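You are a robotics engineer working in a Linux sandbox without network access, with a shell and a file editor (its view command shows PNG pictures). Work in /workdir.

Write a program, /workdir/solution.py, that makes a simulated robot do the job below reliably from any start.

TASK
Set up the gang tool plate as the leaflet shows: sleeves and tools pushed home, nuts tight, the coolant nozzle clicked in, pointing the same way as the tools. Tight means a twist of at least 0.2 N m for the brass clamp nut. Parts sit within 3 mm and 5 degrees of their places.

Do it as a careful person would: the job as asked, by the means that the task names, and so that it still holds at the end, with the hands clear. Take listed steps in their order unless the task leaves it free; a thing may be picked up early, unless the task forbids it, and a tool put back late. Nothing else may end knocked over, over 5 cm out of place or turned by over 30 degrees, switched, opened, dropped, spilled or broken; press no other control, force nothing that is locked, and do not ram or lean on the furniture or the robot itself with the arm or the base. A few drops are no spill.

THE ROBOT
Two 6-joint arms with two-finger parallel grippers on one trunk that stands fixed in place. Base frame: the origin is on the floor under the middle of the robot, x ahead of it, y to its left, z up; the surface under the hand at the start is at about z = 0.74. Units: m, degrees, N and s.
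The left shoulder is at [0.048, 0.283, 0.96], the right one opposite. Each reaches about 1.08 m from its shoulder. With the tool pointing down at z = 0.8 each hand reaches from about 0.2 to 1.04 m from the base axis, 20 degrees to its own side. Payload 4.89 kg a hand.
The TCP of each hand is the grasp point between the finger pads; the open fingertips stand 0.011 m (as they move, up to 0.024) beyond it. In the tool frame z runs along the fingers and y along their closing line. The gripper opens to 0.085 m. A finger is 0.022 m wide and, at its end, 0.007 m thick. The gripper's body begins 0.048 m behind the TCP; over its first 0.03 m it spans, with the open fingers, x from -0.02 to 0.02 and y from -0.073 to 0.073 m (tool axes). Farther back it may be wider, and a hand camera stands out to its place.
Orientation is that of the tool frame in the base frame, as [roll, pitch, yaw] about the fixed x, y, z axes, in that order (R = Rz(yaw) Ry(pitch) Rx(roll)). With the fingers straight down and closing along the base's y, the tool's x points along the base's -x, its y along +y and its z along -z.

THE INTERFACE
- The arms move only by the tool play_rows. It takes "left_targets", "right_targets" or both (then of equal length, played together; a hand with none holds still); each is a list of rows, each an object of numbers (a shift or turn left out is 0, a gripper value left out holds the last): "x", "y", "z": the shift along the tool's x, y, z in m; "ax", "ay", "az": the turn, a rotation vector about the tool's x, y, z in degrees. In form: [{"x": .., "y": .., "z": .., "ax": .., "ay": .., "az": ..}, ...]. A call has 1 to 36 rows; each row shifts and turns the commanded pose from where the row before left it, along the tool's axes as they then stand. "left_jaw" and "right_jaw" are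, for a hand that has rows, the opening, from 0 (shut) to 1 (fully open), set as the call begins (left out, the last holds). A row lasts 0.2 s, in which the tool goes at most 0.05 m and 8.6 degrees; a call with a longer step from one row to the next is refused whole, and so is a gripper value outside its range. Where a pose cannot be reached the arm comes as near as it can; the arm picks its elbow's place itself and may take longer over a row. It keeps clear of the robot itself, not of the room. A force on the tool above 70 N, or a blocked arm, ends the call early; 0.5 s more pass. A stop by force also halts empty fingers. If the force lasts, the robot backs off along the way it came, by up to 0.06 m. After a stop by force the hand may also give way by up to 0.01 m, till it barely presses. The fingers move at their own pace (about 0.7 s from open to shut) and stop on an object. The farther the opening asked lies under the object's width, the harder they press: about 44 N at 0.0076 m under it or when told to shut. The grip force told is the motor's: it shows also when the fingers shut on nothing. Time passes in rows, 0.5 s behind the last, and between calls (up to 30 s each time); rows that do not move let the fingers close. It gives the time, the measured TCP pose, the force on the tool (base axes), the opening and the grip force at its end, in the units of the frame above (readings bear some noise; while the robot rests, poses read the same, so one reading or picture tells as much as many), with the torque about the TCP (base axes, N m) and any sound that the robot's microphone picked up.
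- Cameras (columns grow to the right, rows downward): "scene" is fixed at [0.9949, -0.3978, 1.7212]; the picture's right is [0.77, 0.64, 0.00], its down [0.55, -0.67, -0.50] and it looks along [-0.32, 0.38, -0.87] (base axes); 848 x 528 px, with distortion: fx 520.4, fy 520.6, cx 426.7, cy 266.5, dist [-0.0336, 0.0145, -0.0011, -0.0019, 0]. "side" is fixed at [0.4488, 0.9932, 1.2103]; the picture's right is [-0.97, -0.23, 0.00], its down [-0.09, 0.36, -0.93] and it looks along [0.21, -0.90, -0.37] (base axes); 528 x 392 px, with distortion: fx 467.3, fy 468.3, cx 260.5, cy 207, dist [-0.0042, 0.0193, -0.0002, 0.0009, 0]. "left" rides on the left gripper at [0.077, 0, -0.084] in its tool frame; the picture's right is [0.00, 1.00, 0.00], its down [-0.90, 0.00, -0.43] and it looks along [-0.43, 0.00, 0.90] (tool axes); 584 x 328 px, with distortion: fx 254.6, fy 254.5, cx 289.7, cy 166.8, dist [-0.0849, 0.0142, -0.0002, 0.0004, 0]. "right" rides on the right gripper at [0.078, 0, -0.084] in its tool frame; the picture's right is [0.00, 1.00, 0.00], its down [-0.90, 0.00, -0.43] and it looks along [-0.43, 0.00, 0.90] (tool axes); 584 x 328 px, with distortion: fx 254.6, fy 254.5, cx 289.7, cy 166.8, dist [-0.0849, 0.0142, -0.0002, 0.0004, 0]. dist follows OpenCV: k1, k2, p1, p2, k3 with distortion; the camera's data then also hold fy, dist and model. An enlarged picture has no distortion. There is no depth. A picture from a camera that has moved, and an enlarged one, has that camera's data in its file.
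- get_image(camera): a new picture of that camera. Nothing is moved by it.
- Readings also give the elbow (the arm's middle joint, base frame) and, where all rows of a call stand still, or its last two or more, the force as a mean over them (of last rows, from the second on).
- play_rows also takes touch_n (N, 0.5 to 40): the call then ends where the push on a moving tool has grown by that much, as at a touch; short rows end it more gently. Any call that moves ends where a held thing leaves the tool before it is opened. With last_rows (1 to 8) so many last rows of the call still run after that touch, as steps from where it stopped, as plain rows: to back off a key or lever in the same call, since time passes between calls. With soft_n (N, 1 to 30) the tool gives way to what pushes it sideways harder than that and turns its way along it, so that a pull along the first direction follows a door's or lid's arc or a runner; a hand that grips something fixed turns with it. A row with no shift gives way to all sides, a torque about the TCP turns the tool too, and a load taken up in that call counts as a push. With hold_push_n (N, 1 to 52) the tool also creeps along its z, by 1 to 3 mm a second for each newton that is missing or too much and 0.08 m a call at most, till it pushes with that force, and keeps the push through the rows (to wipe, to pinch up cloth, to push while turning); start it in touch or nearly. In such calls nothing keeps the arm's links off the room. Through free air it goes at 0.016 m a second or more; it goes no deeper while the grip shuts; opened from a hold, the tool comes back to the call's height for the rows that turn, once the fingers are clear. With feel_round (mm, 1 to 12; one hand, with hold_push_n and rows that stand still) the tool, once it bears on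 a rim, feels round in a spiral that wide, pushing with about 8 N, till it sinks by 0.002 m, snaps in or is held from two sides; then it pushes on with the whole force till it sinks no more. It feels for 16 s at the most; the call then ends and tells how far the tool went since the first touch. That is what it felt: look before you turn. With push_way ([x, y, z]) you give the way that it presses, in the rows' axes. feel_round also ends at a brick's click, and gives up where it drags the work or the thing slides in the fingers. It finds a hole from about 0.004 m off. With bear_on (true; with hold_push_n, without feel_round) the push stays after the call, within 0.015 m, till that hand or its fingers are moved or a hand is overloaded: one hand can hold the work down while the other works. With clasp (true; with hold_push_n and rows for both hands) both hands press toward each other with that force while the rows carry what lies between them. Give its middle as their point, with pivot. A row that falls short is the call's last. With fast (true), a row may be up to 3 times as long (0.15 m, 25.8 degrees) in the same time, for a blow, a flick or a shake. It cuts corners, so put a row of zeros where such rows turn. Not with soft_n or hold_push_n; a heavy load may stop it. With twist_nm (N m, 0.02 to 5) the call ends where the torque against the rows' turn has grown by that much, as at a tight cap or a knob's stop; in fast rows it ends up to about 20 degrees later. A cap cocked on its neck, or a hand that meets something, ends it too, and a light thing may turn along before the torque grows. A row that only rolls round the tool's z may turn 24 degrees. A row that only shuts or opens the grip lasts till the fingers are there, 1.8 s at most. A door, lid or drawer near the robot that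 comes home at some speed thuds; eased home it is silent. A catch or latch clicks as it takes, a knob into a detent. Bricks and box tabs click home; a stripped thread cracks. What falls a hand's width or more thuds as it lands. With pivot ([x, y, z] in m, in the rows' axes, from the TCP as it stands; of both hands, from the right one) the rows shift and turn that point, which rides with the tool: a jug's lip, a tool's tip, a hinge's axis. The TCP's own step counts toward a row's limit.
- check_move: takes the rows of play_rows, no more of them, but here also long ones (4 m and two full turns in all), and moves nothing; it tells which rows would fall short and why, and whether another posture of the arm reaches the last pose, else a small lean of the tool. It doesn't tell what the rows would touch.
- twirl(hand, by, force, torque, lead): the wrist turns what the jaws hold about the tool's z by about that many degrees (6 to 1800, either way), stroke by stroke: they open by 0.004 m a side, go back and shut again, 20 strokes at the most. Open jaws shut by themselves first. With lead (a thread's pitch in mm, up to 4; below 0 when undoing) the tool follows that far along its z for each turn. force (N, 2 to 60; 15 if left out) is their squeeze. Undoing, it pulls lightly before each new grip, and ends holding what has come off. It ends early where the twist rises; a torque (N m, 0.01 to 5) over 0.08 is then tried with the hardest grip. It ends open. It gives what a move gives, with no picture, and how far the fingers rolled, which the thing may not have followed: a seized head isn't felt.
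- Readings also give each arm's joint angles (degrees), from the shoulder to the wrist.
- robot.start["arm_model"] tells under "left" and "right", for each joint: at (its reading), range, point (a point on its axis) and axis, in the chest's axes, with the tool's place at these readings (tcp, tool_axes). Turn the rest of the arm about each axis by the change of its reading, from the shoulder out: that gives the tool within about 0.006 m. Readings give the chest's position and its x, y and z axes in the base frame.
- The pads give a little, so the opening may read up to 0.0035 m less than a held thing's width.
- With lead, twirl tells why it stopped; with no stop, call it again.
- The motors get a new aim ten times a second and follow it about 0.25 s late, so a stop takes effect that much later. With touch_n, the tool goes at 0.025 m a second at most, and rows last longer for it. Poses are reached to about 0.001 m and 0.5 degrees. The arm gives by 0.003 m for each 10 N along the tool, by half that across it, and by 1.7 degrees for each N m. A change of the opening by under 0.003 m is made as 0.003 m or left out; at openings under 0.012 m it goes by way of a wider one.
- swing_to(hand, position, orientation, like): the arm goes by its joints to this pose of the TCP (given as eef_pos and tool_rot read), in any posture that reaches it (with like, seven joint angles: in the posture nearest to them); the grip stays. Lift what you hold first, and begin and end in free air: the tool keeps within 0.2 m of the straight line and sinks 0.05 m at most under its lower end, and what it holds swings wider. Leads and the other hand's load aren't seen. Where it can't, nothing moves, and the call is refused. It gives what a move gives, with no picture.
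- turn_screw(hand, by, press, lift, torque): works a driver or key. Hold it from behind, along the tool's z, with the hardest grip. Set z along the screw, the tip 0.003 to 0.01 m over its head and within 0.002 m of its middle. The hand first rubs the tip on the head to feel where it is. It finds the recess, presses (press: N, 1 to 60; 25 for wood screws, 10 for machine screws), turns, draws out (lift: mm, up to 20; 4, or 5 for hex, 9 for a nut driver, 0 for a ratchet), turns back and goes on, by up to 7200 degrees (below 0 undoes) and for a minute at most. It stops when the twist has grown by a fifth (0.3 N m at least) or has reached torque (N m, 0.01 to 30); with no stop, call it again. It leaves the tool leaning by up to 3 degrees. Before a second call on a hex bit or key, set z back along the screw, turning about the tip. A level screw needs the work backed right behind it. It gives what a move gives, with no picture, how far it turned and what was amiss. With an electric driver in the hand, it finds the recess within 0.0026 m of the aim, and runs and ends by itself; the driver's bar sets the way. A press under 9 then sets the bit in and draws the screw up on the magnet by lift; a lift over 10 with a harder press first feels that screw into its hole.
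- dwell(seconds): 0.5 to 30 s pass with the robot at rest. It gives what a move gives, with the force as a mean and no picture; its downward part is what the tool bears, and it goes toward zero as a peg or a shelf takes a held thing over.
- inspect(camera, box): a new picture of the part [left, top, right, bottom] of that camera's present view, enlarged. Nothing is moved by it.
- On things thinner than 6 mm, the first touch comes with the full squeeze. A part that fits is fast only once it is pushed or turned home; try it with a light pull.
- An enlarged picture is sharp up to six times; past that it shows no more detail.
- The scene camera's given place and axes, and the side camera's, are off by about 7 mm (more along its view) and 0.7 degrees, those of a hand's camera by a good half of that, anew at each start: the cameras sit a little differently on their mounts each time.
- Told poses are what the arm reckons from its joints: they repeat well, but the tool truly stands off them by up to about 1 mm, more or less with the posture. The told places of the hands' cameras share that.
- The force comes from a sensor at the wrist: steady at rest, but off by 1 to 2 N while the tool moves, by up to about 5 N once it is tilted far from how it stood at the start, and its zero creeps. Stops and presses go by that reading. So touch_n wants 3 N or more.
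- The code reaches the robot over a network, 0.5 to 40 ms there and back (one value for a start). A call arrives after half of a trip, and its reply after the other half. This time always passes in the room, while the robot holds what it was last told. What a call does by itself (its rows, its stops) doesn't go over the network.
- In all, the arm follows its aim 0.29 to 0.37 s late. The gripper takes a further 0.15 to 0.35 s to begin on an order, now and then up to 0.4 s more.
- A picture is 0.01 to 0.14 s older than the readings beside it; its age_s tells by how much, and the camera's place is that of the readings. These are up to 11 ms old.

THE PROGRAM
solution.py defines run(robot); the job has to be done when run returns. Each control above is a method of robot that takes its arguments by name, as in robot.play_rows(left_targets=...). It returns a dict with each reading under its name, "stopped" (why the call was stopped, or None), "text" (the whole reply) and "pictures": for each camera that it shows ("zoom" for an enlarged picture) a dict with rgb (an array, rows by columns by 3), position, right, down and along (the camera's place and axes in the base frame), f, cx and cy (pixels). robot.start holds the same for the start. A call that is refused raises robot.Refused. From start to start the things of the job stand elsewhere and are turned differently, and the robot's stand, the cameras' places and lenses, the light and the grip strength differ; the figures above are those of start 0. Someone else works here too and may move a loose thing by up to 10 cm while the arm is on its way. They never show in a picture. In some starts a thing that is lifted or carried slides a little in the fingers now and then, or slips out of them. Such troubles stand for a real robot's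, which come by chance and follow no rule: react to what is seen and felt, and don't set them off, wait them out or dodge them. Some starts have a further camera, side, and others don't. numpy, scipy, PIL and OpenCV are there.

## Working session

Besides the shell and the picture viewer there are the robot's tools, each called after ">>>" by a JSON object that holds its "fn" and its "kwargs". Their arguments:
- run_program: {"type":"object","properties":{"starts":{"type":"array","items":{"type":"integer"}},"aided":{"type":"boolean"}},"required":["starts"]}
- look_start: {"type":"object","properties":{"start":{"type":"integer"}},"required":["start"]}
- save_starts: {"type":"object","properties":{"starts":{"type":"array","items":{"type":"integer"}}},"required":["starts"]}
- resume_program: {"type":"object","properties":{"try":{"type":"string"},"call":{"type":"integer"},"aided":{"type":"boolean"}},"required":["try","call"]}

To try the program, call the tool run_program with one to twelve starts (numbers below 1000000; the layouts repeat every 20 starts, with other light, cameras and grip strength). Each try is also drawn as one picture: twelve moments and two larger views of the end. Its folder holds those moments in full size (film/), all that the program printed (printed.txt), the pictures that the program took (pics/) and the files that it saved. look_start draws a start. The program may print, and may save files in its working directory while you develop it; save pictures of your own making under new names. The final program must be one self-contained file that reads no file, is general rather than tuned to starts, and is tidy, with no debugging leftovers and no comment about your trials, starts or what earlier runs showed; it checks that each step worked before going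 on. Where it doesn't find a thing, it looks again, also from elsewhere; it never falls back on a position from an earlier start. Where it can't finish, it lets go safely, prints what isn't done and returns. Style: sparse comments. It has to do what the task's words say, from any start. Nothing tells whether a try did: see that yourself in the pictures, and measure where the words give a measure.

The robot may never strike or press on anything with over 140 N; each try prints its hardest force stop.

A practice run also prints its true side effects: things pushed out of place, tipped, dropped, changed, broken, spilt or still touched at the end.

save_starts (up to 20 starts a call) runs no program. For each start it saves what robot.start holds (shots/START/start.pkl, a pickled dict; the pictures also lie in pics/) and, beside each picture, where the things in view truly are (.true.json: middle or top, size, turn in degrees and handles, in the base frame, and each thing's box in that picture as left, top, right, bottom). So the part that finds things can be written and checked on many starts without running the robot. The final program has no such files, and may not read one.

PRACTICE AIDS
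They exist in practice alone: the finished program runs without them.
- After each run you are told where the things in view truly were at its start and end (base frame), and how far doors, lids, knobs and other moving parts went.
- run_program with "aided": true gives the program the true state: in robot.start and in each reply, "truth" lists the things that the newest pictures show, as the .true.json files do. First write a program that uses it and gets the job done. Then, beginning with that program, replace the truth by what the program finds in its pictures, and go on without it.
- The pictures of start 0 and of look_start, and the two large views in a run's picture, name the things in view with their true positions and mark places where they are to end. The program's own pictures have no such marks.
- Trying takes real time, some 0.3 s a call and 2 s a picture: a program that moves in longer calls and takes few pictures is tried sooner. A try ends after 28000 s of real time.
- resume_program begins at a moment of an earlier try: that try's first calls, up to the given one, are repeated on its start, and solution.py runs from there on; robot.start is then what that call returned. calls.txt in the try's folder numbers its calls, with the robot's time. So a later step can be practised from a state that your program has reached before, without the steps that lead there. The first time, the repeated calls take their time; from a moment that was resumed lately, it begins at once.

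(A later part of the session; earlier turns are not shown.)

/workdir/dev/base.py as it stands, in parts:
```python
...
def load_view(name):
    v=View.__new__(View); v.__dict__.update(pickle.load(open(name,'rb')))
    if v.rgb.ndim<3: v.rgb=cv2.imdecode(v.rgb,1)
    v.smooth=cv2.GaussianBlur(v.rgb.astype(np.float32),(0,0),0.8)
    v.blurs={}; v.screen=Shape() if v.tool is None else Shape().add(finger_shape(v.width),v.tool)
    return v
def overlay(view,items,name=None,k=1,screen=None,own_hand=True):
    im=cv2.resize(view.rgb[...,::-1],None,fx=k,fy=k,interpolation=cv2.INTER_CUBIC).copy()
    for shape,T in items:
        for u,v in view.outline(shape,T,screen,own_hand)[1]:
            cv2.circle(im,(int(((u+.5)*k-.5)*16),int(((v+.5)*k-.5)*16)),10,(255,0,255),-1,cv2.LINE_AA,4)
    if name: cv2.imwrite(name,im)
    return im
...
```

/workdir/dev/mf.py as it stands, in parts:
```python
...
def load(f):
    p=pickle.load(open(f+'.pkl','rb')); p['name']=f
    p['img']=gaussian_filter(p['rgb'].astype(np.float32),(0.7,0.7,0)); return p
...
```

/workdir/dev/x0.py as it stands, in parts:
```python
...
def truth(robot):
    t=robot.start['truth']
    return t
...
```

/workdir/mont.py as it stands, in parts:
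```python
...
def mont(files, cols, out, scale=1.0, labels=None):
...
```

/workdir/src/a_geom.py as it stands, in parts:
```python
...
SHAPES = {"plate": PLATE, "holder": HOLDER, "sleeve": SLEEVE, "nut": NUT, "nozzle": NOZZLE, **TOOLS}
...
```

```bash
cd /workdir && cat src/b_vision.py src/c_arm.py
```

```text
# ---------------------------------------------------------------- pictures and edge fitting

def widened(mask, cells):
    disc = cv2.getStructuringElement(cv2.MORPH_ELLIPSE, (2 * cells + 1, 2 * cells + 1))
    return cv2.dilate(mask.astype(np.uint8), disc) > 0


class View:
    """A picture without distortion, with its camera's pose and the hand that is in front of it."""

    def __init__(self, picture, correction=None, tool=None, width=OPEN):
        rgb = np.ascontiguousarray(picture["rgb"])
        self.f, self.centre = float(picture["f"]), np.array([picture["cx"], picture["cy"]], float)
        if "dist" in picture:
            K = np.array([[self.f, 0, self.centre[0]], [0, self.f, self.centre[1]], [0, 0, 1]])
            lens = K.copy()
            lens[1, 1] = picture.get("fy", self.f)
            maps = cv2.initUndistortRectifyMap(lens, np.array(picture["dist"], float), None, K,
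                                               rgb.shape[1::-1], cv2.CV_32FC1)
            rgb = cv2.remap(rgb, *maps, cv2.INTER_CUBIC, borderMode=cv2.BORDER_REPLICATE)
        self.rgb, self.size = rgb, np.array(rgb.shape[1::-1])
        self.smooth, self.blurs = cv2.GaussianBlur(rgb.astype(np.float32), (0, 0), 0.8), {}
        u, _, vt = np.linalg.svd(np.stack([picture[k] for k in ("right", "down", "along")], 1))
        self.told = pose(picture["position"], u @ vt)
        self.T = self.told if correction is None else self.told @ correction
        self.tool, self.width = tool, width
        self.screen = Shape() if tool is None else Shape().add(finger_shape(width), tool)

    @property
    def eye(self):
        return self.T[:3, 3]

    def own_hand(self):
        return self.covered(finger_shape(self.width).box((0, 0, -66), (40, 146, 36)), self.tool, 5)

    def blurred(self, sigma):
        sigma = round(2 * sigma) / 2
        if sigma not in self.blurs:
            self.blurs[sigma] = cv2.GaussianBlur(self.smooth, (0, 0), sigma)
        return self.blurs[sigma]

    def project(self, P):
        C = (np.atleast_2d(P) - self.eye) @ self.T[:3, :3]
        return self.f * C[:, :2] / np.maximum(C[:, 2:], 1e-3) + self.centre

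    def on_level(self, uv, z):
        uv = np.atleast_2d(uv)
        d = np.c_[(uv - self.centre) / self.f, np.ones(len(uv))] @ self.T[:3, :3].T
        return self.eye + d * ((z - self.eye[2]) / np.minimum(d[:, 2:], -1e-3))

    def inside(self, uv, margin=3):
        return ((uv >= margin) & (uv <= self.size - 1 - margin)).all(-1)

    def sample(self, uv, image=None):
        uv = np.asarray(uv, np.float32)
        grid = uv.reshape(len(uv), -1, 2)
        values = cv2.remap(self.smooth if image is None else image, grid, None, cv2.INTER_LINEAR,
                           borderMode=cv2.BORDER_REPLICATE)
        return values.reshape(uv.shape[:-1] + values.shape[2:])

    def covered(self, shape, T, grow=0):
        """The pixels that a shape covers."""
        mask = np.zeros(self.rgb.shape[:2], np.uint8)
        for corners in shape.corners():
            P = apply(T, corners)
            P = P[(P - self.eye) @ self.T[:3, 2] > 0.01]
            if len(P) > 2:
                cv2.fillConvexPoly(mask, cv2.convexHull(np.round(self.project(P)).astype(np.int32)), 1)
        return widened(mask, grow)

    def outline(self, shape, T, screen=None, own_hand=True):
        """The shape's visible edge points: in the room, in the picture, their normals and weights."""
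        P, tangent, outer = shape.visible(apply(inv(T), self.eye))
        P, tangent = apply(T, P), tangent @ T[:3, :3].T
        uv = self.project(P)
        keep = self.inside(uv)
        if own_hand:
            keep &= ~self.screen.hides(self.eye, P, 0.0004)
        if screen is not None:
            keep &= ~screen.hides(self.eye, P, -0.0003)
        P, uv = P[keep], uv[keep]
        t = self.project(P + 1e-4 * tangent[keep]) - uv
        length = np.linalg.norm(t, axis=1) + 1e-9
        face_on = np.minimum(1, length * np.linalg.norm(P - self.eye, axis=1) / (1e-4 * self.f))
        return P, uv, np.c_[-t[:, 1], t[:, 0]] / length[:, None], np.where(outer[keep], 1.0, 0.5) * face_on

    def steps(self, uv, normal, offsets):
        """How sharply the colour changes across each edge point, at these offsets from it."""
        along = np.c_[normal[:, 1], -normal[:, 0]]
        at = uv[:, None] + offsets[None, :, None] * normal[:, None]
        change = sum(self.sample(at + k * along[:, None] + 0.7 * normal[:, None])
                     - self.sample(at + k * along[:, None] - 0.7 * normal[:, None]) for k in (-1.5, 0, 1.5))
        return np.linalg.norm(change, axis=-1) / 3

    def match(self, uv, normal, reach):
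        """The offset from each point to the likeliest edge, and how clear that edge is (0 to 1)."""
        offsets = np.arange(-np.ceil(reach) - 0.5, np.ceil(reach) + 0.6, 0.5)
        g = self.steps(uv, normal, offsets)
        peak = (g[:, 1:-1] >= g[:, 2:]) & (g[:, 1:-1] > g[:, :-2])
        merit = peak * np.minimum(g[:, 1:-1], 40) * np.exp(-(offsets[1:-1] / reach) ** 2)
        i, k = np.arange(len(g)), merit.argmax(1) + 1
        a, b, c = g[i, k - 1], g[i, k], g[i, k + 1]
        offset = offsets[k] + np.clip(0.25 * (a - c) / np.minimum(a - 2 * b + c, -1e-6), -0.3, 0.3)
        return offset, np.clip((b - 3) / 8, 0, 1) * peak.any(1)

    def slopes(self, P, normal):
        """How the picture of each point moves along its normal as the point moves in the room."""
        C = (P - self.eye) @ self.T[:3, :3]
        g = np.c_[normal, -(normal * C[:, :2]).sum(1) / C[:, 2]] * (self.f / C[:, 2:])
        return g @ self.T[:3, :3].T


def edge_terms(view, shape, T, reach, screen=None, own_hand=True):
    """Points, slopes, offsets and weights of the shape's edges in one view; reach is in metres."""
    P, uv, normal, weight = view.outline(shape, T, screen, own_hand)
    if len(P) < 3:
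        return np.zeros((0, 3)), np.zeros((0, 3)), np.zeros(0), np.zeros(0), 0.0, 0.0
    scale = view.f / np.linalg.norm(P - view.eye, axis=1).mean()
    pixels = max(2.0, reach * scale)
    offset, clear = view.match(uv, normal, pixels)
    agree = (weight * clear * (abs(offset) < max(1.0, 0.0003 * scale))).sum()
    return (P, view.slopes(P, normal), offset, weight * clear / (1 + (offset / (0.3 * pixels)) ** 2) ** 2,
            agree, weight.sum())


def nudged(T, step):
    return pose(T[:3, 3] + step[:3], Rotation.from_rotvec(step[3:]).as_matrix() @ T[:3, :3])


def difference(A, B):
    return np.r_[A[:3, 3] - B[:3, 3], Rotation.from_matrix(A[:3, :3] @ B[:3, :3].T).as_rotvec()]


def stiffness(slack, frame=None):
    """The weight of a prior, from its slack: mm along and degrees about the frame's axes."""
    R = np.kron(np.eye(2), np.eye(3) if frame is None else frame)
    return R @ np.diag(np.r_[np.array(slack[:3]) * MM, np.radians(slack[3:])] ** -2.0) @ R.T


def fit(views, shape, T, slack, frame=None, reach=0.003, screen=None, prior=None, own_hand=True):
    """Moves a shape onto the edges in the views; gives its pose and the share of edges that agree."""
    prior, K = T if prior is None else prior, stiffness(slack, frame)
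    agree = total = 0.0
    for r in np.r_[np.geomspace(reach, 0.0005, 6), 0.0005, 0.0005]:
        H, b, agree, total = K.copy(), K @ difference(prior, T), 0.0, 0.0
        for view in views:
            P, g, offset, weight, a, n = edge_terms(view, shape, T, r, screen, own_hand)
            J = np.c_[g, np.cross(P - T[:3, 3], g)]
            H += J.T @ (J * weight[:, None])
            b += J.T @ (offset * weight)
            agree, total = agree + a, total + n
        T = nudged(T, np.linalg.solve(H, b))
    return T, agree / max(total, 15)


def grid(*spans):
    """All shifts made of steps along the given (direction, radius, step)."""
    shifts = np.zeros((1, 3))
    for direction, radius, step in spans:
        ticks = np.arange(-round(radius / step), round(radius / step) + 1) * step
        shifts = (shifts[:, None] + ticks[None, :, None] * direction).reshape(-1, 3)
    return shifts


def slide(view, shape, T, shifts, step, screen=None, own_hand=True):
    """The shift of a shape that lays it best on the picture's edges, and how well it does."""
    P, uv, normal, weight = view.outline(shape, T, screen, own_hand)
    if len(P) < 8:
        return T, 0.0
    keep = slice(None, None, len(P) // 120 + 1)
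    P, normal, weight = P[keep], normal[keep], weight[keep]
    span = max(1.0, 0.7 * step * view.f / np.linalg.norm(P.mean(0) - view.eye))
    blur = view.blurred(0.7 * span)
    at = view.project((P[None] + shifts[:, None]).reshape(-1, 3)).reshape(len(shifts), -1, 2)
    g = np.linalg.norm(view.sample(at + span * normal, blur) - view.sample(at - span * normal, blur), axis=-1)
    merit = np.sqrt(np.minimum(g, 60)) @ weight / weight.sum()
    return shifted(T, shifts[merit.argmax()]), merit.max()


def calibrate(views):
    """The camera's true place on the hand, from views of the finger pads; None if they aren't made out."""
    marks = []
    for view in views:
        view.T, shape, R = view.told, pad_shape(view.width), view.told[:3, :3]
        shifts = grid((R[:, 0], 0.011, 0.001), (R[:, 1], 0.011, 0.001), (R[:, 2], 0.014, 0.002))
        T = slide(view, shape, view.tool, shifts, 0.001, own_hand=False)[0]
        T, score = fit([view], shape, T, (3, 3, 3, 0.5, 0.5, 0.5), reach=0.001, own_hand=False)
        if score > 0.75:
            P, uv, normal, weight = view.outline(shape, T, None, False)
            offset, clear = view.match(uv, normal, 2.0)
            marks.append((view, apply(view.tool @ inv(T), P), uv + offset[:, None] * normal, normal,
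                          weight * clear / (1 + offset ** 2) ** 2))
    if len(marks) < 2:
        return None
    K, correction = stiffness((4, 4, 4, 0.4, 0.4, 0.4)), np.eye(4)
    for spread in (60, 20, 5, 2, 1, 1):
        H, b = K.copy(), K @ difference(np.eye(4), correction)
        for view, P, uv, normal, weight in marks:
            view.T, R = view.told @ correction, view.told[:3, :3]
            g, offset = view.slopes(P, normal), ((uv - view.project(P)) * normal).sum(1)
            weight = weight / (1 + (offset / spread) ** 2)
            J = np.c_[-g @ R, -np.cross(P - view.eye, g) @ R]
            H += J.T @ (J * weight[:, None])
            b += J.T @ (offset * weight)
        correction = nudged(correction, np.linalg.solve(H, b))
    return correction


# ---------------------------------------------------------------- arms

def posture(side, T):
    """The arm's heading, wrist roll, stretch (m short of straight) and wrist points; None if out of reach."""
    base = np.array([0.06, 0.42 * side, 0.96])
    wrist = T[:3, 3] - 0.242 * T[:3, 2]
    d = wrist - base
    radius = np.hypot(d[0], d[1])
    if radius < 0.28:
        return None
    way = heading(d) + side * np.degrees(np.arcsin(0.134 / radius))
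    across = level(way + 90)
    link = np.cross(T[:3, 2], across)
    if np.linalg.norm(link) < 0.45:
        return None
    link = unit(link)
    inner = wrist - 0.1 * link
    housing = inner + 0.134 * side * across
    spare = 0.817 - np.linalg.norm(housing - base)
    roll = np.degrees(np.arctan2(np.cross(-link, T[:3, 0]) @ -T[:3, 2], -link @ T[:3, 0]))
    if spare < 0.003 or abs(roll) > 171:
        return None
    return way, roll, spare, np.array([wrist, inner, housing])


class Arm:
    def __init__(self, rig, name):
        self.rig, self.name, self.side = rig, name, 1 if name == "left" else -1
        self.aim = self.pose
        self.correction = np.eye(4)
        picture = rig.robot.start["pictures"][name]
        self.lens = View(picture)
        self.mount = inv(self.pose) @ self.lens.told

    def reading(self, key):
        return self.rig.last[f"{self.name}_{key}"]

    @property
    def pose(self):
        R = Rotation.from_euler("xyz", self.reading("tool_rot"), degrees=True).as_matrix()
        return pose(self.reading("eef_pos"), R)

    @property
    def width(self):
        return float(np.clip(self.reading("grip_width"), 0, 0.086))

    @property
    def force(self):
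        return np.array(self.reading("force"), float)

    def reaches(self, T):
        return posture(self.side, T) is not None

    def route(self, A, B, speed=0.04, spin=8.0):
        """Poses from A to B, turning the way that the wrist allows."""
        ends = posture(self.side, A), posture(self.side, B)
        yaw = rotvec(B[:3, :3] @ A[:3, :3].T)[2]
        if None not in ends:
            yaw = ends[1][0] + ends[1][1] - ends[0][0] - ends[0][1]
        rest = rotvec(A[:3, :3].T @ turn(Z, -yaw) @ B[:3, :3])
        whole = np.linalg.norm(A[:3, :3].T @ Z * yaw + rest)
        if np.linalg.norm(rest) > 5:
            whole = abs(yaw) + np.linalg.norm(rest)
        n = int(max(1, np.ceil(np.linalg.norm(B[:3, 3] - A[:3, 3]) / speed), np.ceil(whole / spin)))
        return [pose(A[:3, 3] + t * (B[:3, 3] - A[:3, 3]),
                     turn(Z, t * yaw) @ A[:3, :3] @ turn(rest, t * np.linalg.norm(rest)))
                for t in np.arange(1, n + 1) / n]

    def play(self, poses, jaw=None, **options):
        """Plays the poses as rows; gives the reason if the call was stopped."""
        if jaw is not None:
            options[f"{self.name}_jaw"] = float(np.clip(jaw / OPEN, 0, 1))
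        for first in range(0, len(poses), 36):
            rows = []
            for T in poses[first:first + 36]:
                step = inv(self.aim) @ T
                rows.append(dict(zip(("x", "y", "z", "ax", "ay", "az"),
                                     np.round(np.r_[step[:3, 3], rotvec(step[:3, :3])], 6).tolist())))
                self.aim = T
            stopped = self.rig.call("play_rows", **{f"{self.name}_targets": rows}, **options)["stopped"]
            if stopped or "hold_push_n" in options or "soft_n" in options:
                self.resync()
            if stopped:
                return stopped
        return None

    def resync(self):
        now = self.pose
        if np.linalg.norm(rotvec(now[:3, :3].T @ self.aim[:3, :3])) < 0.6:
            now[:3, :3] = self.aim[:3, :3]
        self.aim = now

    def move(self, *stations, speed=0.04, spin=8.0, hold=0, **options):
        poses = [self.aim]
        for T in stations:
            poses += self.route(poses[-1], T, speed, spin)
        return self.play(poses[1:] + poses[-1:] * hold, **options)

    def shift(self, d, **options):
        return self.move(shifted(self.aim, d), **options)

    def grip(self, width):
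        self.play([self.aim], jaw=width)

    def settle(self, point, target, approach, tolerance=0.00025):
        """Brings a point of the tool's frame onto target; small errors need a run-up along approach."""
        for _ in range(3):
            error = target - apply(self.pose, point)
            if np.linalg.norm(error - approach * (error @ approach)) < tolerance and abs(error @ approach) < 0.001:
                return
            goal = shifted(self.aim, error)
            if self.play([shifted(goal, -0.004 * approach), shifted(goal, -0.002 * approach), goal]):
                raise Trouble("the hand was stopped while lining up")

    def view(self, around=None):
        """A picture from the hand's camera, enlarged to the given points if there are any."""
        if around is None:
            picture = self.rig.robot.get_image(camera=self.name)["pictures"][self.name]
        else:
            self.lens.T = self.pose @ self.mount
            uv, size = self.lens.project(around), self.lens.size
            r2 = np.minimum((((uv - self.lens.centre) / self.lens.f) ** 2).sum(1, keepdims=True), 2.0)
            uv = np.clip(self.lens.centre + (uv - self.lens.centre) * (1 - 0.075 * r2), 0, size)
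            share = np.clip(((np.ptp(uv, axis=0) + 24) / size).max(), 0.2, 1.0)
            corner = np.clip((uv.min(0) + uv.max(0) - share * size) / 2, 0, size * (1 - share))
            box = np.round(np.r_[corner, corner + share * size]).astype(int).tolist()
            picture = self.rig.robot.inspect(camera=self.name, box=box)["pictures"]["zoom"]
        view = View(picture, self.correction, self.pose, self.width)
        return view


class Rig:
    def __init__(self, robot):
        self.robot, self.last = robot, robot.start
        self.left, self.right = Arm(self, "left"), Arm(self, "right")
        self.arms = [self.left, self.right]

    def call(self, control, **arguments):
        try:
            self.last = getattr(self.robot, control)(**arguments)
        except self.robot.Refused as refusal:
            for arm in self.arms:
                arm.resync()
            raise Trouble(f"{control} was refused: {refusal}") from None
        return self.last
```

```bash
cd /workdir && cat src/d_colour.py src/e_bench.py src/g_job.py dev/base.py dev/hook.py dev/main_survey.py
```

```text
# ---------------------------------------------------------------- finding parts

def colours(view):
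    """Masks of the colours that matter, with the light's cast taken out by way of the green table top."""
    rgb = view.smooth + 1
    ratio = rgb / rgb[..., 1:2]
    green = (ratio[..., 0] < 0.94) & (ratio[..., 0] > 0.68) & (abs(ratio[..., 2] - 0.9) < 0.1) & (rgb[..., 1] > 70)
    table = np.median(rgb[green], axis=0) if green.mean() > 0.03 else np.array([108.0, 128.0, 114.0])
    hue, saturation, value = cv2.split(cv2.cvtColor((rgb * (np.array([0.84, 1.0, 0.89]) / table)).astype(np.float32),
                                                    cv2.COLOR_RGB2HSV))

    def tint(low, high, least, most=1.1, dimmest=0.3):
        return ((hue - low) % 360 < (high - low) % 360) & (saturation > least) & (saturation < most) & (value > dimmest)

    masks = {"table": tint(105, 180, 0.075, 0.32, 0.5), "gold": tint(35, 66, 0.58), "bronze": tint(12, 35, 0.62),
             "wood": tint(24, 48, 0.25, 0.6), "red": tint(335, 10, 0.55, dimmest=0.25),
             "blue": tint(200, 250, 0.5, dimmest=0.25), "green": tint(105, 175, 0.45, dimmest=0.25)}
    masks["dark"] = (value < 0.62) & (saturation < 0.42) & ~masks["table"]
    masks["pale"] = (value >= 0.62) & (saturation < 0.25) & ~masks["table"]
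    return masks


# Each kind's colour, the middle of its coloured patch (mm), and the least and most half-width of that patch.
PATCHES = {
    "nozzle": ("blue", (11, 0, 66), 3, 13), "blue": ("blue", (0, 0, -7), 3, 15),
    "red": ("red", (0, 0, -7), 3, 15), "green": ("green", (0, 0, -7), 2.5, 15),
    "sleeve": ("bronze", (0, 0, 6), 5, 20), "nut": ("gold", (0, 0, 11), 4, 19),
    "yellow": ("gold", (0, 0, -7), 4, 19), "holder": ("dark", (0, 0, 20), 14, 48),
}
PAINTED = {"nozzle": Shape(), "holder": HOLDER, "nut": NUT, "sleeve": SLEEVE,
           **{colour: Shape().rod((0, 0, -14), (0, 0, 0), 19) for colour in TOOLS}}
PAINTED["nozzle"].solids = [NOZZLE.solids[i] for i in (2, 4, 5, 6)]


class Part:
    def __init__(self, kind, T, floor=TABLE, cradled=False):
        self.kind, self.shape, self.T, self.floor, self.cradled = kind, SHAPES[kind], T, floor, cradled

    @property
    def middle(self):
        return apply(self.T, self.shape.hull().mean(0))

    @property
    def slack(self):
        """How far it may be from its reckoned pose, given that it rests on something."""
        tilt = 0.3 if self.cradled or self.kind in ("holder", "nut") else 2.5
        spins = self.kind != "holder" and abs(self.T[2, 2]) > 0.9
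        return 10, 10, 0.4 if tilt < 1 else 0.8, tilt, tilt, 0.01 if spins else 8


def painted_share(view, masks, kind, T, hidden=None):
    """How much of a part's coloured patch shows that colour; None if too little of it is in view."""
    patch = view.covered(PAINTED[kind], T)
    shown = patch if hidden is None else patch & ~hidden
    if not view.inside(view.project(apply(T, PAINTED[kind].hull())), 0).all() or shown.sum() < 0.7 * patch.sum() + 9:
        return None
    return masks[PATCHES[kind][0]][shown].mean()


def blotches(view, mask, least, most, ground, blind):
    """Middles of the patches of a mask that have a part's size, lie on the ground and are in full view."""
    mask = cv2.morphologyEx(mask.astype(np.uint8), cv2.MORPH_CLOSE, np.ones((3, 3), np.uint8))
    count, labels, stats, centres = cv2.connectedComponentsWithStats(mask)
    depth = cv2.distanceTransform(mask, cv2.DIST_L2, 3)
    for k in range(1, count):
        at = view.on_level(centres[k], TABLE + 0.015)[0]
        if stats[k, 4] < 12 or not (0.28 < at[0] < 1.15 and abs(at[1]) < 0.82):
            continue
        patch, scale = labels == k, view.f * MM / ((at - view.eye) @ view.T[:3, 2])
        if not least <= depth[patch].max() / scale <= most or (patch & blind).any():
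            continue
        if ground[widened(patch, int(min(12 * scale, 25))) & ~widened(patch, 3)].mean() > 0.35:
            weight = cv2.GaussianBlur(patch.astype(np.float32), (0, 0), 14 * scale)
            yield view.on_level(cv2.minMaxLoc(weight)[3], TABLE + 0.015)[0]


def recognise(view, kind, at, floors, screen=None):
    """The best reading of the patch at this place as a part of this kind, and its score."""
    shape, patch = SHAPES[kind], np.array(PATCHES[kind][1]) * MM
    masks, best = colours(view), (None, 0.0)
    shifts = grid((X, 0.014, 0.002), (Y, 0.014, 0.002))
    ways = [(rest, floor, False) for rest in RESTS[kind] for floor in floors]
    if TABLE + BOARD in floors and (kind == "sleeve" or kind in TOOLS):
        ways.insert(0, (CRADLE, TABLE, True))
    for rest, floor, cradled in ways:
        middle = apply(rest, patch)
        x, y, _ = view.on_level(view.project(at), floor + middle[2])[0]
        yaws = [0] if kind != "holder" and abs(rest[2, 2]) > 0.9 else range(0, 360, 10)
        tried = [slide(view, shape, flat(x, y, yaw, floor) @ shifted(rest, -middle * (1, 1, 0)), shifts, 0.002, screen)
                 for yaw in yaws]
        order = sorted(range(len(tried)), key=lambda k: -tried[k][1])
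        for k in order[:3] + [k for k in order[3:12] if tried[k][1] >= max(tried[k - 1][1], tried[k - 35][1])][:3]:
            part = Part(kind, tried[k][0], floor, cradled)
            part.T, score = fit([view], shape, part.T, part.slack, screen=screen)
            score *= min(1.0, (painted_share(view, masks, kind, part.T) or 0.0) / 0.45)
            if score > best[1] + 0.02 * (best[0] is not None and rest is not ways[0][0]):
                best = part, score
        if best[1] > (0.9 if kind == "holder" else 0.8):
            break
    return best


# ---------------------------------------------------------------- what is on the bench

CELL = 0.005
CELLS = np.stack(np.meshgrid(np.arange(0.22, 1.3, CELL), np.arange(-0.85, 0.87, CELL), [TABLE],
                             indexing="ij"), -1)[:, :, 0]
EASEL_CLOUD = EASEL.points(0.012)
EASEL_CLOUD = EASEL_CLOUD[EASEL_CLOUD[:, 2] > -0.001]


def share(layer, yaw, *boxes):
    """For each cell, the mean of a map over boxes (x0, x1, y0, y1 in mm) laid there at this yaw."""
    r = int(np.ceil(max(np.hypot(max(-b[0], b[1]), max(-b[2], b[3])) for b in boxes) * MM / CELL))
    i, j = np.mgrid[-r:r + 1, -r:r + 1] * CELL / MM
    c, s, _ = level(yaw)
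    u, v = c * i + s * j, c * j - s * i
    kernel = np.any([(u >= x0) & (u <= x1) & (v >= y0) & (v <= y1) for x0, x1, y0, y1 in boxes], axis=0)
    return cv2.filter2D(layer.astype(np.float32), -1, (kernel / kernel.sum()).astype(np.float32),
                        borderType=cv2.BORDER_REPLICATE)


def peaks(merits, yaws, least, count):
    """The best places, well apart, in maps of merit for each yaw."""
    merit, which = np.max(merits, axis=0), np.argmax(merits, axis=0)
    for _ in range(count):
        at = np.unravel_index(merit.argmax(), merit.shape)
        if merit[at] < least:
            return
        yield flat(*CELLS[at][:2], yaws[which[at]])
        merit[np.linalg.norm(CELLS - CELLS[at], axis=-1) < 0.3] = -1


def within(T, P, boxes):
    """Whether any of the points lies in one of the boxes (mm) of the frame T."""
    u, v, _ = apply(inv(T), P).T / MM
    return any(((u >= x0) & (u <= x1) & (v >= y0) & (v <= y1)).any() for x0, x1, y0, y1 in boxes)


class Hand:
    """The hand at some opening, with what it holds, for checks of room."""

    def __init__(self, width, load=None, G=None):
        self.shape = hand_shape(width)
        ends = finger_shape(width)
        self.body = np.vstack(self.shape.corners()[len(ends.solids):])
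        if load is not None:
            self.shape.add(load, G, edges=False)
            ends.add(load, G, edges=False)
        self.ends = ends.hull()
        hull = self.shape.hull()
        self.low, self.high = hull.min(0) - 0.03, hull.max(0) + 0.03

    def room(self, arm, T, cloud, floor=0.0008):
        """The gap to the nearest obstacle, up to 2 cm; below zero where the pose can't be taken."""
        stance = posture(arm.side, T)
        if stance is None or stance[3][:, 2].min() < TABLE + 0.12:
            return -1.0
        if apply(T, self.ends)[:, 2].min() < TABLE + floor or apply(T, self.body)[:, 2].min() < TABLE + floor + 0.008:
            return -1.0
        local = (cloud[:, :3] - T[:3, 3]) @ T[:3, :3]
        near = ((local > self.low) & (local < self.high)).all(1)
        gap = (self.shape.distance(local[near]) - cloud[near, 3]).min(initial=0.02)
        tall = cloud[cloud[:, 2] > stance[3][:, 2].min() - 0.09, :3]
        return min(gap, np.linalg.norm(tall[:, None] - stance[3], axis=-1).min(initial=1.0) - 0.07)


@functools.lru_cache(maxsize=64)
def empty_hand(width):
    return Hand(width)


def padded(P, pad):
    return np.c_[P, np.full(len(P), pad)]


class Bench:
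    def __init__(self):
        self.plate = None
        self.mounted = {}           # (kind, station): pose on the plate
        self.loose = []
        self.easels = []
        self.free = np.zeros(CELLS.shape[:2], bool)
        self.fixed = np.zeros((0, 4))

    def seat(self, kind, station):
        return self.plate @ seat(kind, station, self.mounted.get(("holder", station)))

    def assembly(self, without=None):
        shape = Shape().add(PLATE, np.eye(4))
        for (kind, station), T in self.mounted.items():
            if (kind, station) != without:
                shape.add(SHAPES[kind], T)
        return shape

    def screen(self, around, without=None, plate=True):
        """The known things that may hide something at this place."""
        shape = Shape()
        for part in self.loose:
            if part is not without and np.linalg.norm(part.T[:3, 3] - around) < 0.25:
                shape.add(part.shape, part.T, edges=False)
        if plate and self.plate is not None and np.linalg.norm(self.plate[:3, 3] - around) < 0.3:
            shape.add(self.assembly(), self.plate, edges=False)
        return shape

    def cloud(self, target=None, movable=True, plate=True):
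        """Points on all obstacles, each with the gap that it asks for."""
        fixed = self.fixed
        if target is not None and (target.cradled or target.floor == TABLE + BOARD):
            fixed = fixed[(np.linalg.norm(fixed[:, :3] - target.middle, axis=1) > 0.075) | (fixed[:, 3] > 0)]
        clouds = [fixed] + [padded(apply(part.T, CLOUDS[part.kind]), 0.0025) for part in self.loose
                            if part is not target and (movable or part.cradled)]
        if plate and self.plate is not None:
            clouds.append(padded(apply(self.plate, CLOUDS["plate"]), 0.0003))
            clouds += [padded(apply(self.plate @ T, CLOUDS[kind]), 0.0003) for (kind, _), T in self.mounted.items()]
        return np.vstack(clouds)

    def known_pixels(self, view, grow=3):
        things = [(part.shape, part.T) for part in self.loose] + [(EASEL, T) for T in self.easels]
        if self.plate is not None:
            things += [(SHAPES[kind], self.plate @ T) for (kind, _), T in self.mounted.items()]
        mask = np.zeros(view.rgb.shape[:2], bool)
        for shape, T in things:
            mask |= view.covered(shape, T)
        return widened(mask, grow)

    def chart(self, views):
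        """Maps the free table top, the easels, the plate and all else from overlapping wide views."""
        def seen(masks):
            layer = np.zeros(CELLS.shape[:2], bool)
            for view, mask in zip(views, masks):
                uv = view.project(CELLS.reshape(-1, 3)).reshape(*layer.shape, 2)
                layer |= view.inside(uv) & (view.sample(uv, (mask & ~view.own_hand).astype(np.float32)) > 0.6)
            return layer

        masks = [colours(view) for view in views]
        table = cv2.morphologyEx(seen(m["table"] for m in masks).astype(np.uint8), cv2.MORPH_OPEN, np.ones((2, 2))) > 0
        pale, wood = seen(m["pale"] for m in masks) & ~table, seen(m["wood"] for m in masks)
        self.find_easels(views, pale, table)
        self.find_plate(views, seen(~m["wood"] for m in masks) & ~table & (pale | ~wood))
        known = [self.known_pixels(view, 4) for view in views]
        if self.plate is not None:
            known = [mask | view.covered(PLATE, self.plate, 4) for view, mask in zip(views, known)]
        other = seen(~mask for mask in known) & ~table
        other = cv2.morphologyEx(other.astype(np.uint8), cv2.MORPH_OPEN, np.ones((3, 3))) > 0
        _, labels, stats, _ = cv2.connectedComponentsWithStats(table.astype(np.uint8))
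        top = np.zeros(table.shape, np.uint8)
        cells = np.argwhere(labels == 1 + stats[1:, 4].argmax())
        cv2.fillConvexPoly(top, cv2.convexHull(cells[:, ::-1].astype(np.int32)), 1)
        self.free = (top > 0) & ~other
        clutter = CELLS[other & widened(top, 6)]
        clouds = [padded(clutter + height * Z, 0.0) for height in (0.014, 0.028)]
        for T in self.easels:
            clouds.append(padded(apply(T, EASEL_CLOUD), 0.008))
            u, v, _ = np.moveaxis(apply(inv(T), CELLS), -1, 0)
            self.free &= ~((u > -0.005) & (abs(v) < 0.22))
        ahead = self.easels[0] if self.easels else flat(0, 0, 0)
        back = apply(inv(ahead), CELLS[top > 0])[:, 0].max()
        wall = grid((Y, 1.0, 0.025), (Z, 0.3, 0.025)) + (back + 0.005, 0, 0.3)
        self.fixed = np.vstack(clouds + [padded(apply(ahead, wall), 0.01)])

    def find_easels(self, views, pale, table):
        yaws = np.arange(-36, 37, 3)
        merits = [share(pale, yaw, (5, 110, -205, 205)) - share(pale, yaw, (-25, -5, -205, 205))
                  + 0.5 * share(table, yaw, (-25, -5, -205, 205), (0, 40, 220, 240), (0, 40, -240, -220)) for yaw in yaws]
        self.easels = []
        for T in peaks(merits, yaws, 1.05, 2):
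            if T[0, 3] > 0.65:
                showing = sorted(views, key=lambda view: -len(view.outline(EASEL, T)[0]))[:3]
                self.easels.append(fit(showing, EASEL, T, (8, 8, 0.1, 0.01, 0.01, 2), reach=0.01)[0])

    def find_plate(self, views, solid):
        yaws, shape, best = np.arange(0, 180, 3), self.assembly(), (None, 0.5)
        rim = [(-175, 175, 43, 60), (-175, 175, -60, -43), (163, 180, -43, 43), (-180, -163, -43, 43)]
        merits = [share(solid, yaw, (-152, 152, -32, 32)) - 0.8 * share(solid, yaw, *rim) for yaw in yaws]
        guesses = [T @ pose(R=turn(Z, a)) for T in peaks(merits, yaws, 0.5, 3) for a in (0, 180)]
        for T in guesses + [self.plate] * (self.plate is not None):
            showing = sorted(views, key=lambda view: -view.outline(PLATE, T)[3].sum())[:3]
            found = []
            for view in showing:
                screen = self.screen(T[:3, 3], plate=False)
                moved = slide(view, shape, T, grid((X, 0.012, 0.002), (Y, 0.012, 0.002)), 0.002, screen)[0]
                found.append(fit([view], shape, moved, (8, 8, 1, 0.1, 0.1, 3), reach=0.005, screen=screen))
            score = np.mean([score for _, score in found])
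            if score > best[1]:
                T = max(found, key=lambda f: f[1])[0]
                best = flat(T[0, 3], T[1, 3], heading(T[:3, 0])), score
        self.plate = best[0]


# ---------------------------------------------------------------- looking

LOOKOUTS = (
    ((0.52, 0.48, 1.1, -20), (0.72, 0.48, 1.1, -20), (0.82, 0.4, 1.08, -8), (0.8, 0.12, 1.1, -8),
     (0.7, 0.1, 1.12, -20), (0.52, 0.12, 1.1, -22)),
    ((0.45, 0.3, 1.08, -25), (0.62, 0.6, 1.08, -12), (0.8, 0.55, 1.08, 0), (0.78, 0.27, 1.08, -15),
     (0.74, 0.0, 1.1, 0), (0.62, 0.28, 1.05, -25), (0.58, -0.02, 1.05, -25)),
)


class Eyes:
    def __init__(self, robot):
        self.rig, self.bench = Rig(robot), Bench()
        self.duds = []

    def scan(self, arm):
        """Brings the list of loose parts up to date from one wide view."""
        bench, view = self.bench, arm.view()
        masks, blind = colours(view), view.own_hand.copy()
        for part in list(bench.loose):
            hidden = view.own_hand | view.covered(bench.screen(part.T[:3, 3], part), np.eye(4))
            shown = painted_share(view, masks, part.kind, part.T, hidden)
            if shown is not None and shown < 0.2:
                bench.loose.remove(part)
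        blind[:2], blind[-2:], blind[:, :2], blind[:, -2:] = True, True, True, True
        plate = bench.plate is not None and view.covered(PLATE, bench.plate)
        for colour in ("blue", "red", "green", "bronze", "gold", "dark"):
            kinds = [kind for kind, patch in PATCHES.items() if patch[0] == colour]
            sizes = min(PATCHES[kind][2] for kind in kinds), max(PATCHES[kind][3] for kind in kinds)
            tried = []
            while len(tried) < 8:
                known = bench.known_pixels(view)
                places = [at for at in blotches(view, masks[colour] & ~known & ~view.own_hand, *sizes,
                                                masks["table"] | masks["wood"] | plate | known, widened(blind, 2))
                          if all(np.linalg.norm(at - p) > 0.015 for p in tried)
                          and sum(np.linalg.norm(at - p) < 0.02 for p in self.duds) < 3]
                if not places:
                    break
                tried.append(places[0])
                if not self.identify(arm, kinds, places[0]):
                    self.duds.append(places[0])
        return view

    def identify(self, arm, kinds, at):
        bench, radius = self.bench, 0.045 if kinds in (["holder"], ["sleeve"]) else 0.075
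        view = arm.view([at + radius * level(a) for a in range(0, 360, 45)])
        around = view.project([at + 0.03 * level(a) for a in range(0, 360, 10)])
        masks = colours(view)
        floors = [floor for floor, colour in ((TABLE + BOARD, "wood"), (TABLE, "table"))
                  if view.sample(around, masks[colour].astype(np.float32)).mean() > 0.2]
        if bench.plate is not None and within(bench.plate, [at], [(-165, 165, -45, 45)]):
            floors.append(TABLE + 0.016)
        part, score = max((recognise(view, kind, at, floors or [TABLE], bench.screen(at)) for kind in kinds),
                          key=lambda found: found[1])
        LOG("identify", view, part, score, at, kinds)
        if score < 0.6:
            return False
        bench.loose = [p for p in bench.loose if np.linalg.norm(p.middle - part.middle) > 0.018
                       and not (p.kind == part.kind and p.kind not in ("holder", "sleeve", "nut"))] + [part]
        return True

    def calibrate(self, arm):
        for x, y in ((0.5, 0.3), (0.55, 0.1), (0.65, 0.35)):
            arm.move(pose((x, y * arm.side, 1.1), down(180, -10)))
            views = []
            for width in (0.02, 0.05, OPEN):
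                arm.grip(width)
                views.append(arm.view(apply(arm.pose, pad_shape(width).edges[:, :3])))
            correction = calibrate(views)
            if correction is not None:
                arm.correction = correction
                return
        raise Trouble(f"the {arm.name} camera doesn't make out the fingers")
import glob, pickle, os, sys
for _f in sorted(glob.glob('/workdir/src/[a-y]_*.py')): exec(compile(open(_f).read(),_f,'exec'))
sys.path.insert(0,'/workdir')
from mont import mont
def load_view(name):
    v=View.__new__(View); v.__dict__.update(pickle.load(open(name,'rb')))
    if v.rgb.ndim<3: v.rgb=cv2.imdecode(v.rgb,1)
    v.smooth=cv2.GaussianBlur(v.rgb.astype(np.float32),(0,0),0.8)
    v.blurs={}; v.screen=Shape() if v.tool is None else Shape().add(finger_shape(v.width),v.tool)
    return v
def overlay(view,items,name=None,k=1,screen=None,own_hand=True):
    im=cv2.resize(view.rgb[...,::-1],None,fx=k,fy=k,interpolation=cv2.INTER_CUBIC).copy()
    for shape,T in items:
        for u,v in view.outline(shape,T,screen,own_hand)[1]:
            cv2.circle(im,(int(((u+.5)*k-.5)*16),int(((v+.5)*k-.5)*16)),10,(255,0,255),-1,cv2.LINE_AA,4)
    if name: cv2.imwrite(name,im)
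    return im
def fmt(T): return str(np.round(T[:3,3]*1e3,1))+str(np.round(Rotation.from_matrix(T[:3,:3]).as_euler('xyz',degrees=True),1))
np.set_printoptions(suppress=True,linewidth=200)
import pickle, os
DBG={'n':0}
LOGF=open('log.txt','w')
def say(*a): print(*a,file=LOGF,flush=True)
def fmt(T): return str(np.round(T[:3,3]*1e3,1))+str(np.round(Rotation.from_matrix(T[:3,:3]).as_euler('xyz',degrees=True),1))
np.set_printoptions(suppress=True,linewidth=200)
def save_view(view,tag='v',**k):
    DBG['n']+=1; name='%03d_%s'%(DBG['n'],tag)
    d={k:v for k,v in view.__dict__.items() if k not in('smooth','screen','blurs','own_hand')}
    d['rgb']=cv2.imencode('.png',d['rgb'])[1]; d['extra']=k
    pickle.dump(d,open(name+'.pkl','wb'))
    return name
def LOG(tag,view,part,score,at,kinds):
    n=save_view(view,tag,part=part and (part.kind,part.T,part.floor,part.cradled),at=at,kinds=kinds,score=score)
    say(n,kinds,at.round(3),part and (part.kind,fmt(part.T),part.floor,part.cradled),round(score,2))
def run(robot):
    E=Eyes(robot); V=[]
    pickle.dump(robot.start.get('truth'),open('truth.pkl','wb'))
    for arm in E.rig.arms: arm.shift([0,0,1.1-arm.aim[2,3]]); arm.move(pose((0.45,0.55*arm.side,1.1),down(180)))
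    for arm in E.rig.arms:
        E.calibrate(arm); say(fmt(arm.correction))
        for x,y,z,lean in LOOKOUTS[0]:
            arm.move(pose((x,y*arm.side,z),down(180,lean))); say(difference(arm.pose,arm.aim).round(3)); V.append(E.scan(arm)); save_view(V[-1],'wide')
        arm.move(pose((0.45,0.55*arm.side,1.1),down(180)))
    E.bench.chart(V)
    pickle.dump([(p.kind,p.T,p.floor,p.cradled) for p in E.bench.loose],open('loose.pkl','wb'))
    print(sorted(p.kind[:3] for p in E.bench.loose),E.bench.plate is not None and fmt(E.bench.plate),len(E.bench.easels))
```

```bash
cd /workdir && ls runs | tail -20; ls runs/013_start1 | head -80; cat mont.py; cat runs/013_start1/log.txt | cut -c1-170 | head -60; python -c "
import pickle;t=pickle.load(open('runs/013_start1/truth.pkl','rb'));print(type(t)); print(t if t is None else t[:2] if isinstance(t,list) else list(t)[:5])"; nproc
```

```text
003_start14
004_start14
005_start14
006_start14
007_start11
007_start13
007_start16
007_start17
007_start2
007_start7
008_start17
009_start17
010_start17
011_start17
012_start17
013_start1
013_start10
013_start13
013_start15
013_start3
001_identify.pkl
002_identify.pkl
003_identify.pkl
004_identify.pkl
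005_identify.pkl
006_identify.pkl
007_identify.pkl
008_identify.pkl
009_identify.pkl
010_wide.pkl
011_wide.pkl
012_wide.pkl
013_identify.pkl
014_identify.pkl
015_identify.pkl
016_identify.pkl
017_wide.pkl
018_identify.pkl
019_identify.pkl
020_identify.pkl
021_identify.pkl
022_identify.pkl
023_wide.pkl
024_identify.pkl
025_wide.pkl
026_identify.pkl
027_identify.pkl
028_identify.pkl
029_identify.pkl
030_identify.pkl
031_wide.pkl
032_identify.pkl
033_identify.pkl
034_identify.pkl
035_identify.pkl
036_identify.pkl
037_identify.pkl
038_wide.pkl
039_identify.pkl
040_wide.pkl
041_identify.pkl
042_wide.pkl
043_identify.pkl
044_wide.pkl
045_identify.pkl
046_identify.pkl
047_wide.pkl
calls.txt
film
film.png
log.txt
loose.pkl
pics
printed.txt
solution.py
truth.pkl
import sys, cv2, numpy as np
def mont(files, cols, out, scale=1.0, labels=None):
    ims=[cv2.imread(f) if isinstance(f,str) else f for f in files]
    ims=[cv2.resize(i,None,fx=scale,fy=scale,interpolation=cv2.INTER_AREA if scale<1 else cv2.INTER_CUBIC) for i in ims]
    h=max(i.shape[0] for i in ims); w=max(i.shape[1] for i in ims)
    rows=(len(ims)+cols-1)//cols
    M=np.zeros((rows*h,cols*w,3),np.uint8)
    for k,i in enumerate(ims):
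        r,c=divmod(k,cols); M[r*h:r*h+i.shape[0],c*w:c*w+i.shape[1]]=i
        if labels: cv2.putText(M,str(labels[k]),(c*w+5,r*h+20),0,0.6,(0,255,255),2)
    cv2.imwrite(out,M)
if __name__=='__main__':
    out,cols,scale=sys.argv[1],int(sys.argv[2]),float(sys.argv[3])
    mont(sys.argv[4:],cols,out,scale,[f.split('/')[-1][:-4] for f in sys.argv[4:]])
[1.6 0.7 7.6][ 0.1 -0.1 -0.1]
[-0.001  0.001  0.    -0.     0.002  0.003]
001_identify ['nozzle', 'blue'] [0.879 0.414 0.755] ('nozzle', '[820.2 410.3 750.1][90.6  8.4 86.2]', 0.74, False) 0.75
002_identify ['nut', 'yellow'] [0.563 0.096 0.755] ('nut', '[565.1  89.6 739.9][0.1 0.  0. ]', 0.74, False) 0.89
003_identify ['nut', 'yellow'] [0.573 0.458 0.755] ('nut', '[572.2 457.7 739.9][-0. -0.  0.]', 0.74, False) 0.77
004_identify ['nut', 'yellow'] [0.615 0.26  0.755] ('nut', '[618.8 255.7 739.9][0. 0. 0.]', 0.74, False) 0.88
005_identify ['nut', 'yellow'] [0.741 0.287 0.755] ('nut', '[745.  285.1 739.9][0.  0.1 0. ]', 0.74, False) 0.92
006_identify ['holder'] [0.754 0.197 0.755] ('holder', '[752.4 198.  739.6][-0.2 -0.1 19.9]', 0.74, False) 0.91
007_identify ['holder'] [0.777 0.515 0.755] ('holder', '[772.9 516.2 739.8][ 0.   0.1 99.7]', 0.74, False) 0.88
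008_identify ['holder'] [0.832 0.32  0.755] ('holder', '[828.  320.  739.7][ -0.    0.  155.6]', 0.74, False) 0.98
009_identify ['holder'] [0.894 0.088 0.755] ('holder', '[891.6  92.5 739.8][ 0.  0. 63.]', 0.74, False) 0.85
[ 0.    -0.    -0.     0.003  0.007  0.003]
[-0.     0.001  0.     0.002  0.002  0.   ]
[ 0.     0.001 -0.001  0.002  0.002  0.   ]
013_identify ['green'] [ 0.757 -0.258  0.755] ('green', '[ 764.3 -250.8  760. ][-176.8   89.3 -163.2]', 0.75, False) 0.79
014_identify ['sleeve'] [ 0.894 -0.275  0.755] ('sleeve', '[ 883.2 -268.4  769.9][-177.5   89.9 -163.1]', 0.74, True) 0.86
015_identify ['sleeve'] [ 0.907 -0.331  0.755] ('sleeve', '[ 896.7 -322.3  769.9][-178.4   90.  -164. ]', 0.74, True) 0.81
016_identify ['nut', 'yellow'] [ 0.743 -0.202  0.755] ('yellow', '[ 735.2 -188.9  770. ][  -0.3   90.  -169. ]', 0.74, True) 0.51
[ 0.001  0.002 -0.001 -0.003  0.002 -0.001]
018_identify ['red'] [ 0.776 -0.316  0.755] ('red', '[ 780.8 -305.7  760. ][-179.3   89.4 -167.6]', 0.75, False) 0.74
019_identify ['sleeve'] [ 0.873 -0.168  0.755] ('sleeve', '[ 855.2 -159.8  769.9][ 177.5   89.9 -168. ]', 0.74, True) 0.78
020_identify ['sleeve'] [ 0.886 -0.224  0.755] ('sleeve', '[ 868.9 -213.9  769.9][-177.9   89.8 -163.8]', 0.74, True) 0.81
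021_identify ['nut', 'yellow'] [0.743 0.282 0.755] ('nut', '[744.7 284.7 739.9][-0.  0. -0.]', 0.74, False) 0.87
022_identify ['nut', 'yellow'] [ 0.747 -0.202  0.755] ('yellow', '[ 752.4 -194.1  760. ][ 179.6   89.8 -168. ]', 0.75, False) 0.65
[ 0.001 -0.    -0.001  0.002  0.002 -0.001]
024_identify ['nozzle', 'blue'] [ 0.798 -0.371  0.755] ('blue', '[ 809.1 -374.6  750. ][-179.9   88.4 -169.6]', 0.74, False) 0.53
[ 4.3 -1.4 -0.8][0.1 0.1 0.5]
[-0.     0.     0.001 -0.    -0.002  0.   ]
026_identify ['nozzle', 'blue'] [ 0.801 -0.347  0.755] ('blue', '[ 799.7 -346.   760.1][ 0.4 89.5 21.4]', 0.75, False) 0.47
027_identify ['red'] [ 0.787 -0.292  0.755] ('red', '[ 762.3 -298.6  770. ][-179.9   90.    10.3]', 0.74, True) 0.62
028_identify ['green'] [ 0.771 -0.235  0.755] ('green', '[ 762.  -241.5  770. ][ 0.5 89.9 13.6]', 0.74, True) 0.58
029_identify ['nut', 'yellow'] [ 0.761 -0.358  0.755] ('nut', '[ 760.5 -349.6  762.4][-179.6   90.   111.3]', 0.75, False) 0.58
030_identify ['holder'] [ 0.867 -0.784  0.755] ('holder', '[ 886.9 -771.5  760. ][-89.7  -0.  148.1]', 0.74, False) 0.45
[-0.001 -0.     0.001 -0.002 -0.002 -0.001]
032_identify ['nozzle', 'blue'] [ 0.792 -0.348  0.755] ('blue', '[ 776.2 -353.6  770. ][   0.5   90.  -168.7]', 0.74, True) 0.52
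033_identify ['green'] [ 0.761 -0.235  0.755] ('green', '[ 748.3 -247.   770. ][-179.6   90.    19.8]', 0.74, True) 0.61
034_identify ['nut', 'yellow'] [ 0.755 -0.358  0.755] ('nut', '[ 757.2 -351.7  762.4][  0.   90.  -49.9]', 0.75, False) 0.61
035_identify ['nut', 'yellow'] [ 0.74  -0.361  0.755] ('yellow', '[ 756.2 -362.2  770. ][-1.  90.   7.8]', 0.74, True) 0.29
036_identify ['nut', 'yellow'] [ 0.747 -0.169  0.755] ('nut', '[ 755.2 -185.2  762.4][  -0.5   90.  -171.5]', 0.75, False) 0.64
037_identify ['holder'] [ 0.86  -0.778  0.755] ('holder', '[ 852.7 -795.2  760. ][-90.  -0. -48.]', 0.74, False) 0.35
[-0.001  0.    -0.    -0.002  0.002 -0.002]
039_identify ['nozzle', 'blue'] [ 0.787 -0.352  0.755] ('blue', '[ 777.1 -353.1  770. ][-180.    90.    10.1]', 0.74, True) 0.46
[-0.     0.    -0.    -0.003  0.    -0.002]
041_identify ['nut', 'yellow'] [ 0.748 -0.37   0.755] ('yellow', '[ 768.9 -366.2  750. ][-2.2 89.9 17.3]', 0.74, False) 0.35
[ 0.001  0.    -0.001  0.003  0.002 -0.001]
043_identify ['nut', 'yellow'] [0.742 0.279 0.755] ('nut', '[743.8 283.8 739.9][-0. -0.  0.]', 0.74, False) 0.92
[ 0.001  0.001 -0.     0.002  0.003  0.001]
045_identify ['nut', 'yellow'] [0.564 0.084 0.755] ('nut', '[564.   89.  739.9][-0.  0. -0.]', 0.74, False) 0.78
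046_identify ['nut', 'yellow'] [ 0.762 -0.369  0.755] ('nut', '[ 774.  -355.4  762.4][178.9  90.   56.3]', 0.75, False) 0.29
<class 'list'>
[{'name': 'gang tool plate', 'centre': [0.788, -0.054, 0.775], 'size': [0.31, 0.07, 0.07], 'yaw': -167.0, 'tilt': 0, 'foot_top_z': [0.74, 0.81]}, {'name': 'split tool holder', 'centre': [0.83, 0.319, 0.76], 'size': [0.046, 0.04, 0.04], 'yaw': 155.0, 'tilt': 0, 'foot_top_z': [0.74, 0.78]}]
2
```

View /workdir/start0/pics/000_scene.png

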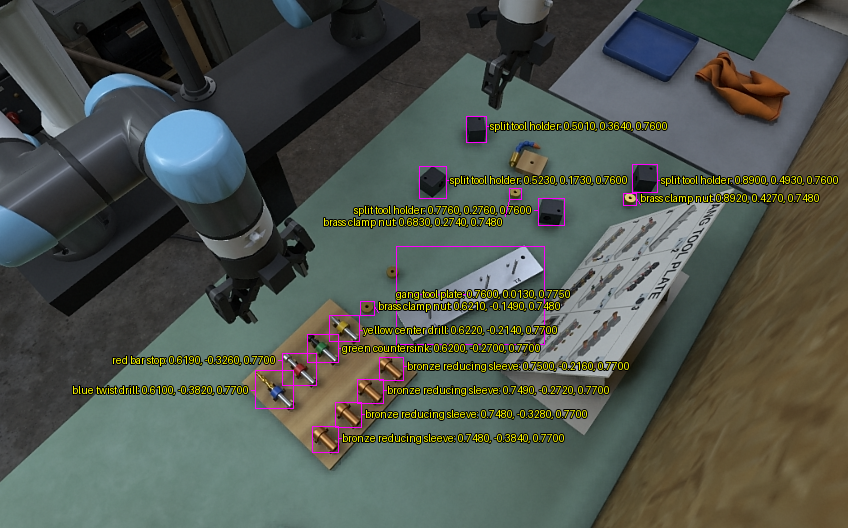

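```bash
cd /workdir && cat > dev/t9.py <<'EOF'
exec(open('dev/base.py').read())
ims=[]
for n in ['013','016','018','024','026','027','028','032','034']:
    v=load_view(f'runs/013_start1/{n}_identify.pkl'); p=v.extra['part']
    ims.append(overlay(v,[(SHAPES[p[0]],p[1])]))
mont(ims,3,'v/a.png',0.9)
t=pickle.load(open('runs/013_start1/truth.pkl','rb'))
for o in t: print(o['name'],o['centre'],o['size'],o['yaw'])
EOF
python dev/t9.py
```

```text
gang tool plate [0.788, -0.054, 0.775] [0.31, 0.07, 0.07] -167.0
split tool holder [0.83, 0.319, 0.76] [0.046, 0.04, 0.04] 155.0
bronze reducing sleeve [0.867, -0.158, 0.77] [0.024, 0.024, 0.046] -76.0
red bar stop [0.77, -0.298, 0.77] [0.02, 0.02, 0.08] -76.0
split tool holder [0.775, 0.516, 0.76] [0.046, 0.04, 0.04] 100.0
bronze reducing sleeve [0.881, -0.213, 0.77] [0.024, 0.024, 0.046] -76.0
yellow center drill [0.744, -0.189, 0.77] [0.02, 0.02, 0.077] -76.0
split tool holder [0.894, 0.09, 0.76] [0.046, 0.04, 0.04] 63.0
bronze reducing sleeve [0.895, -0.267, 0.77] [0.024, 0.024, 0.046] -76.0
blue twist drill [0.775, -0.355, 0.77] [0.02, 0.02, 0.098] -76.0
split tool holder [0.753, 0.197, 0.76] [0.046, 0.04, 0.04] 20.0
bronze reducing sleeve [0.908, -0.321, 0.77] [0.024, 0.024, 0.046] -76.0
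green countersink [0.756, -0.244, 0.77] [0.02, 0.02, 0.079] -76.0
brass clamp nut [0.573, 0.458, 0.748] [0.025, 0.025, 0.016] -30.0
brass clamp nut [0.62, 0.255, 0.748] [0.025, 0.025, 0.016] -131.0
brass clamp nut [0.566, 0.089, 0.748] [0.025, 0.025, 0.016] -94.0
```

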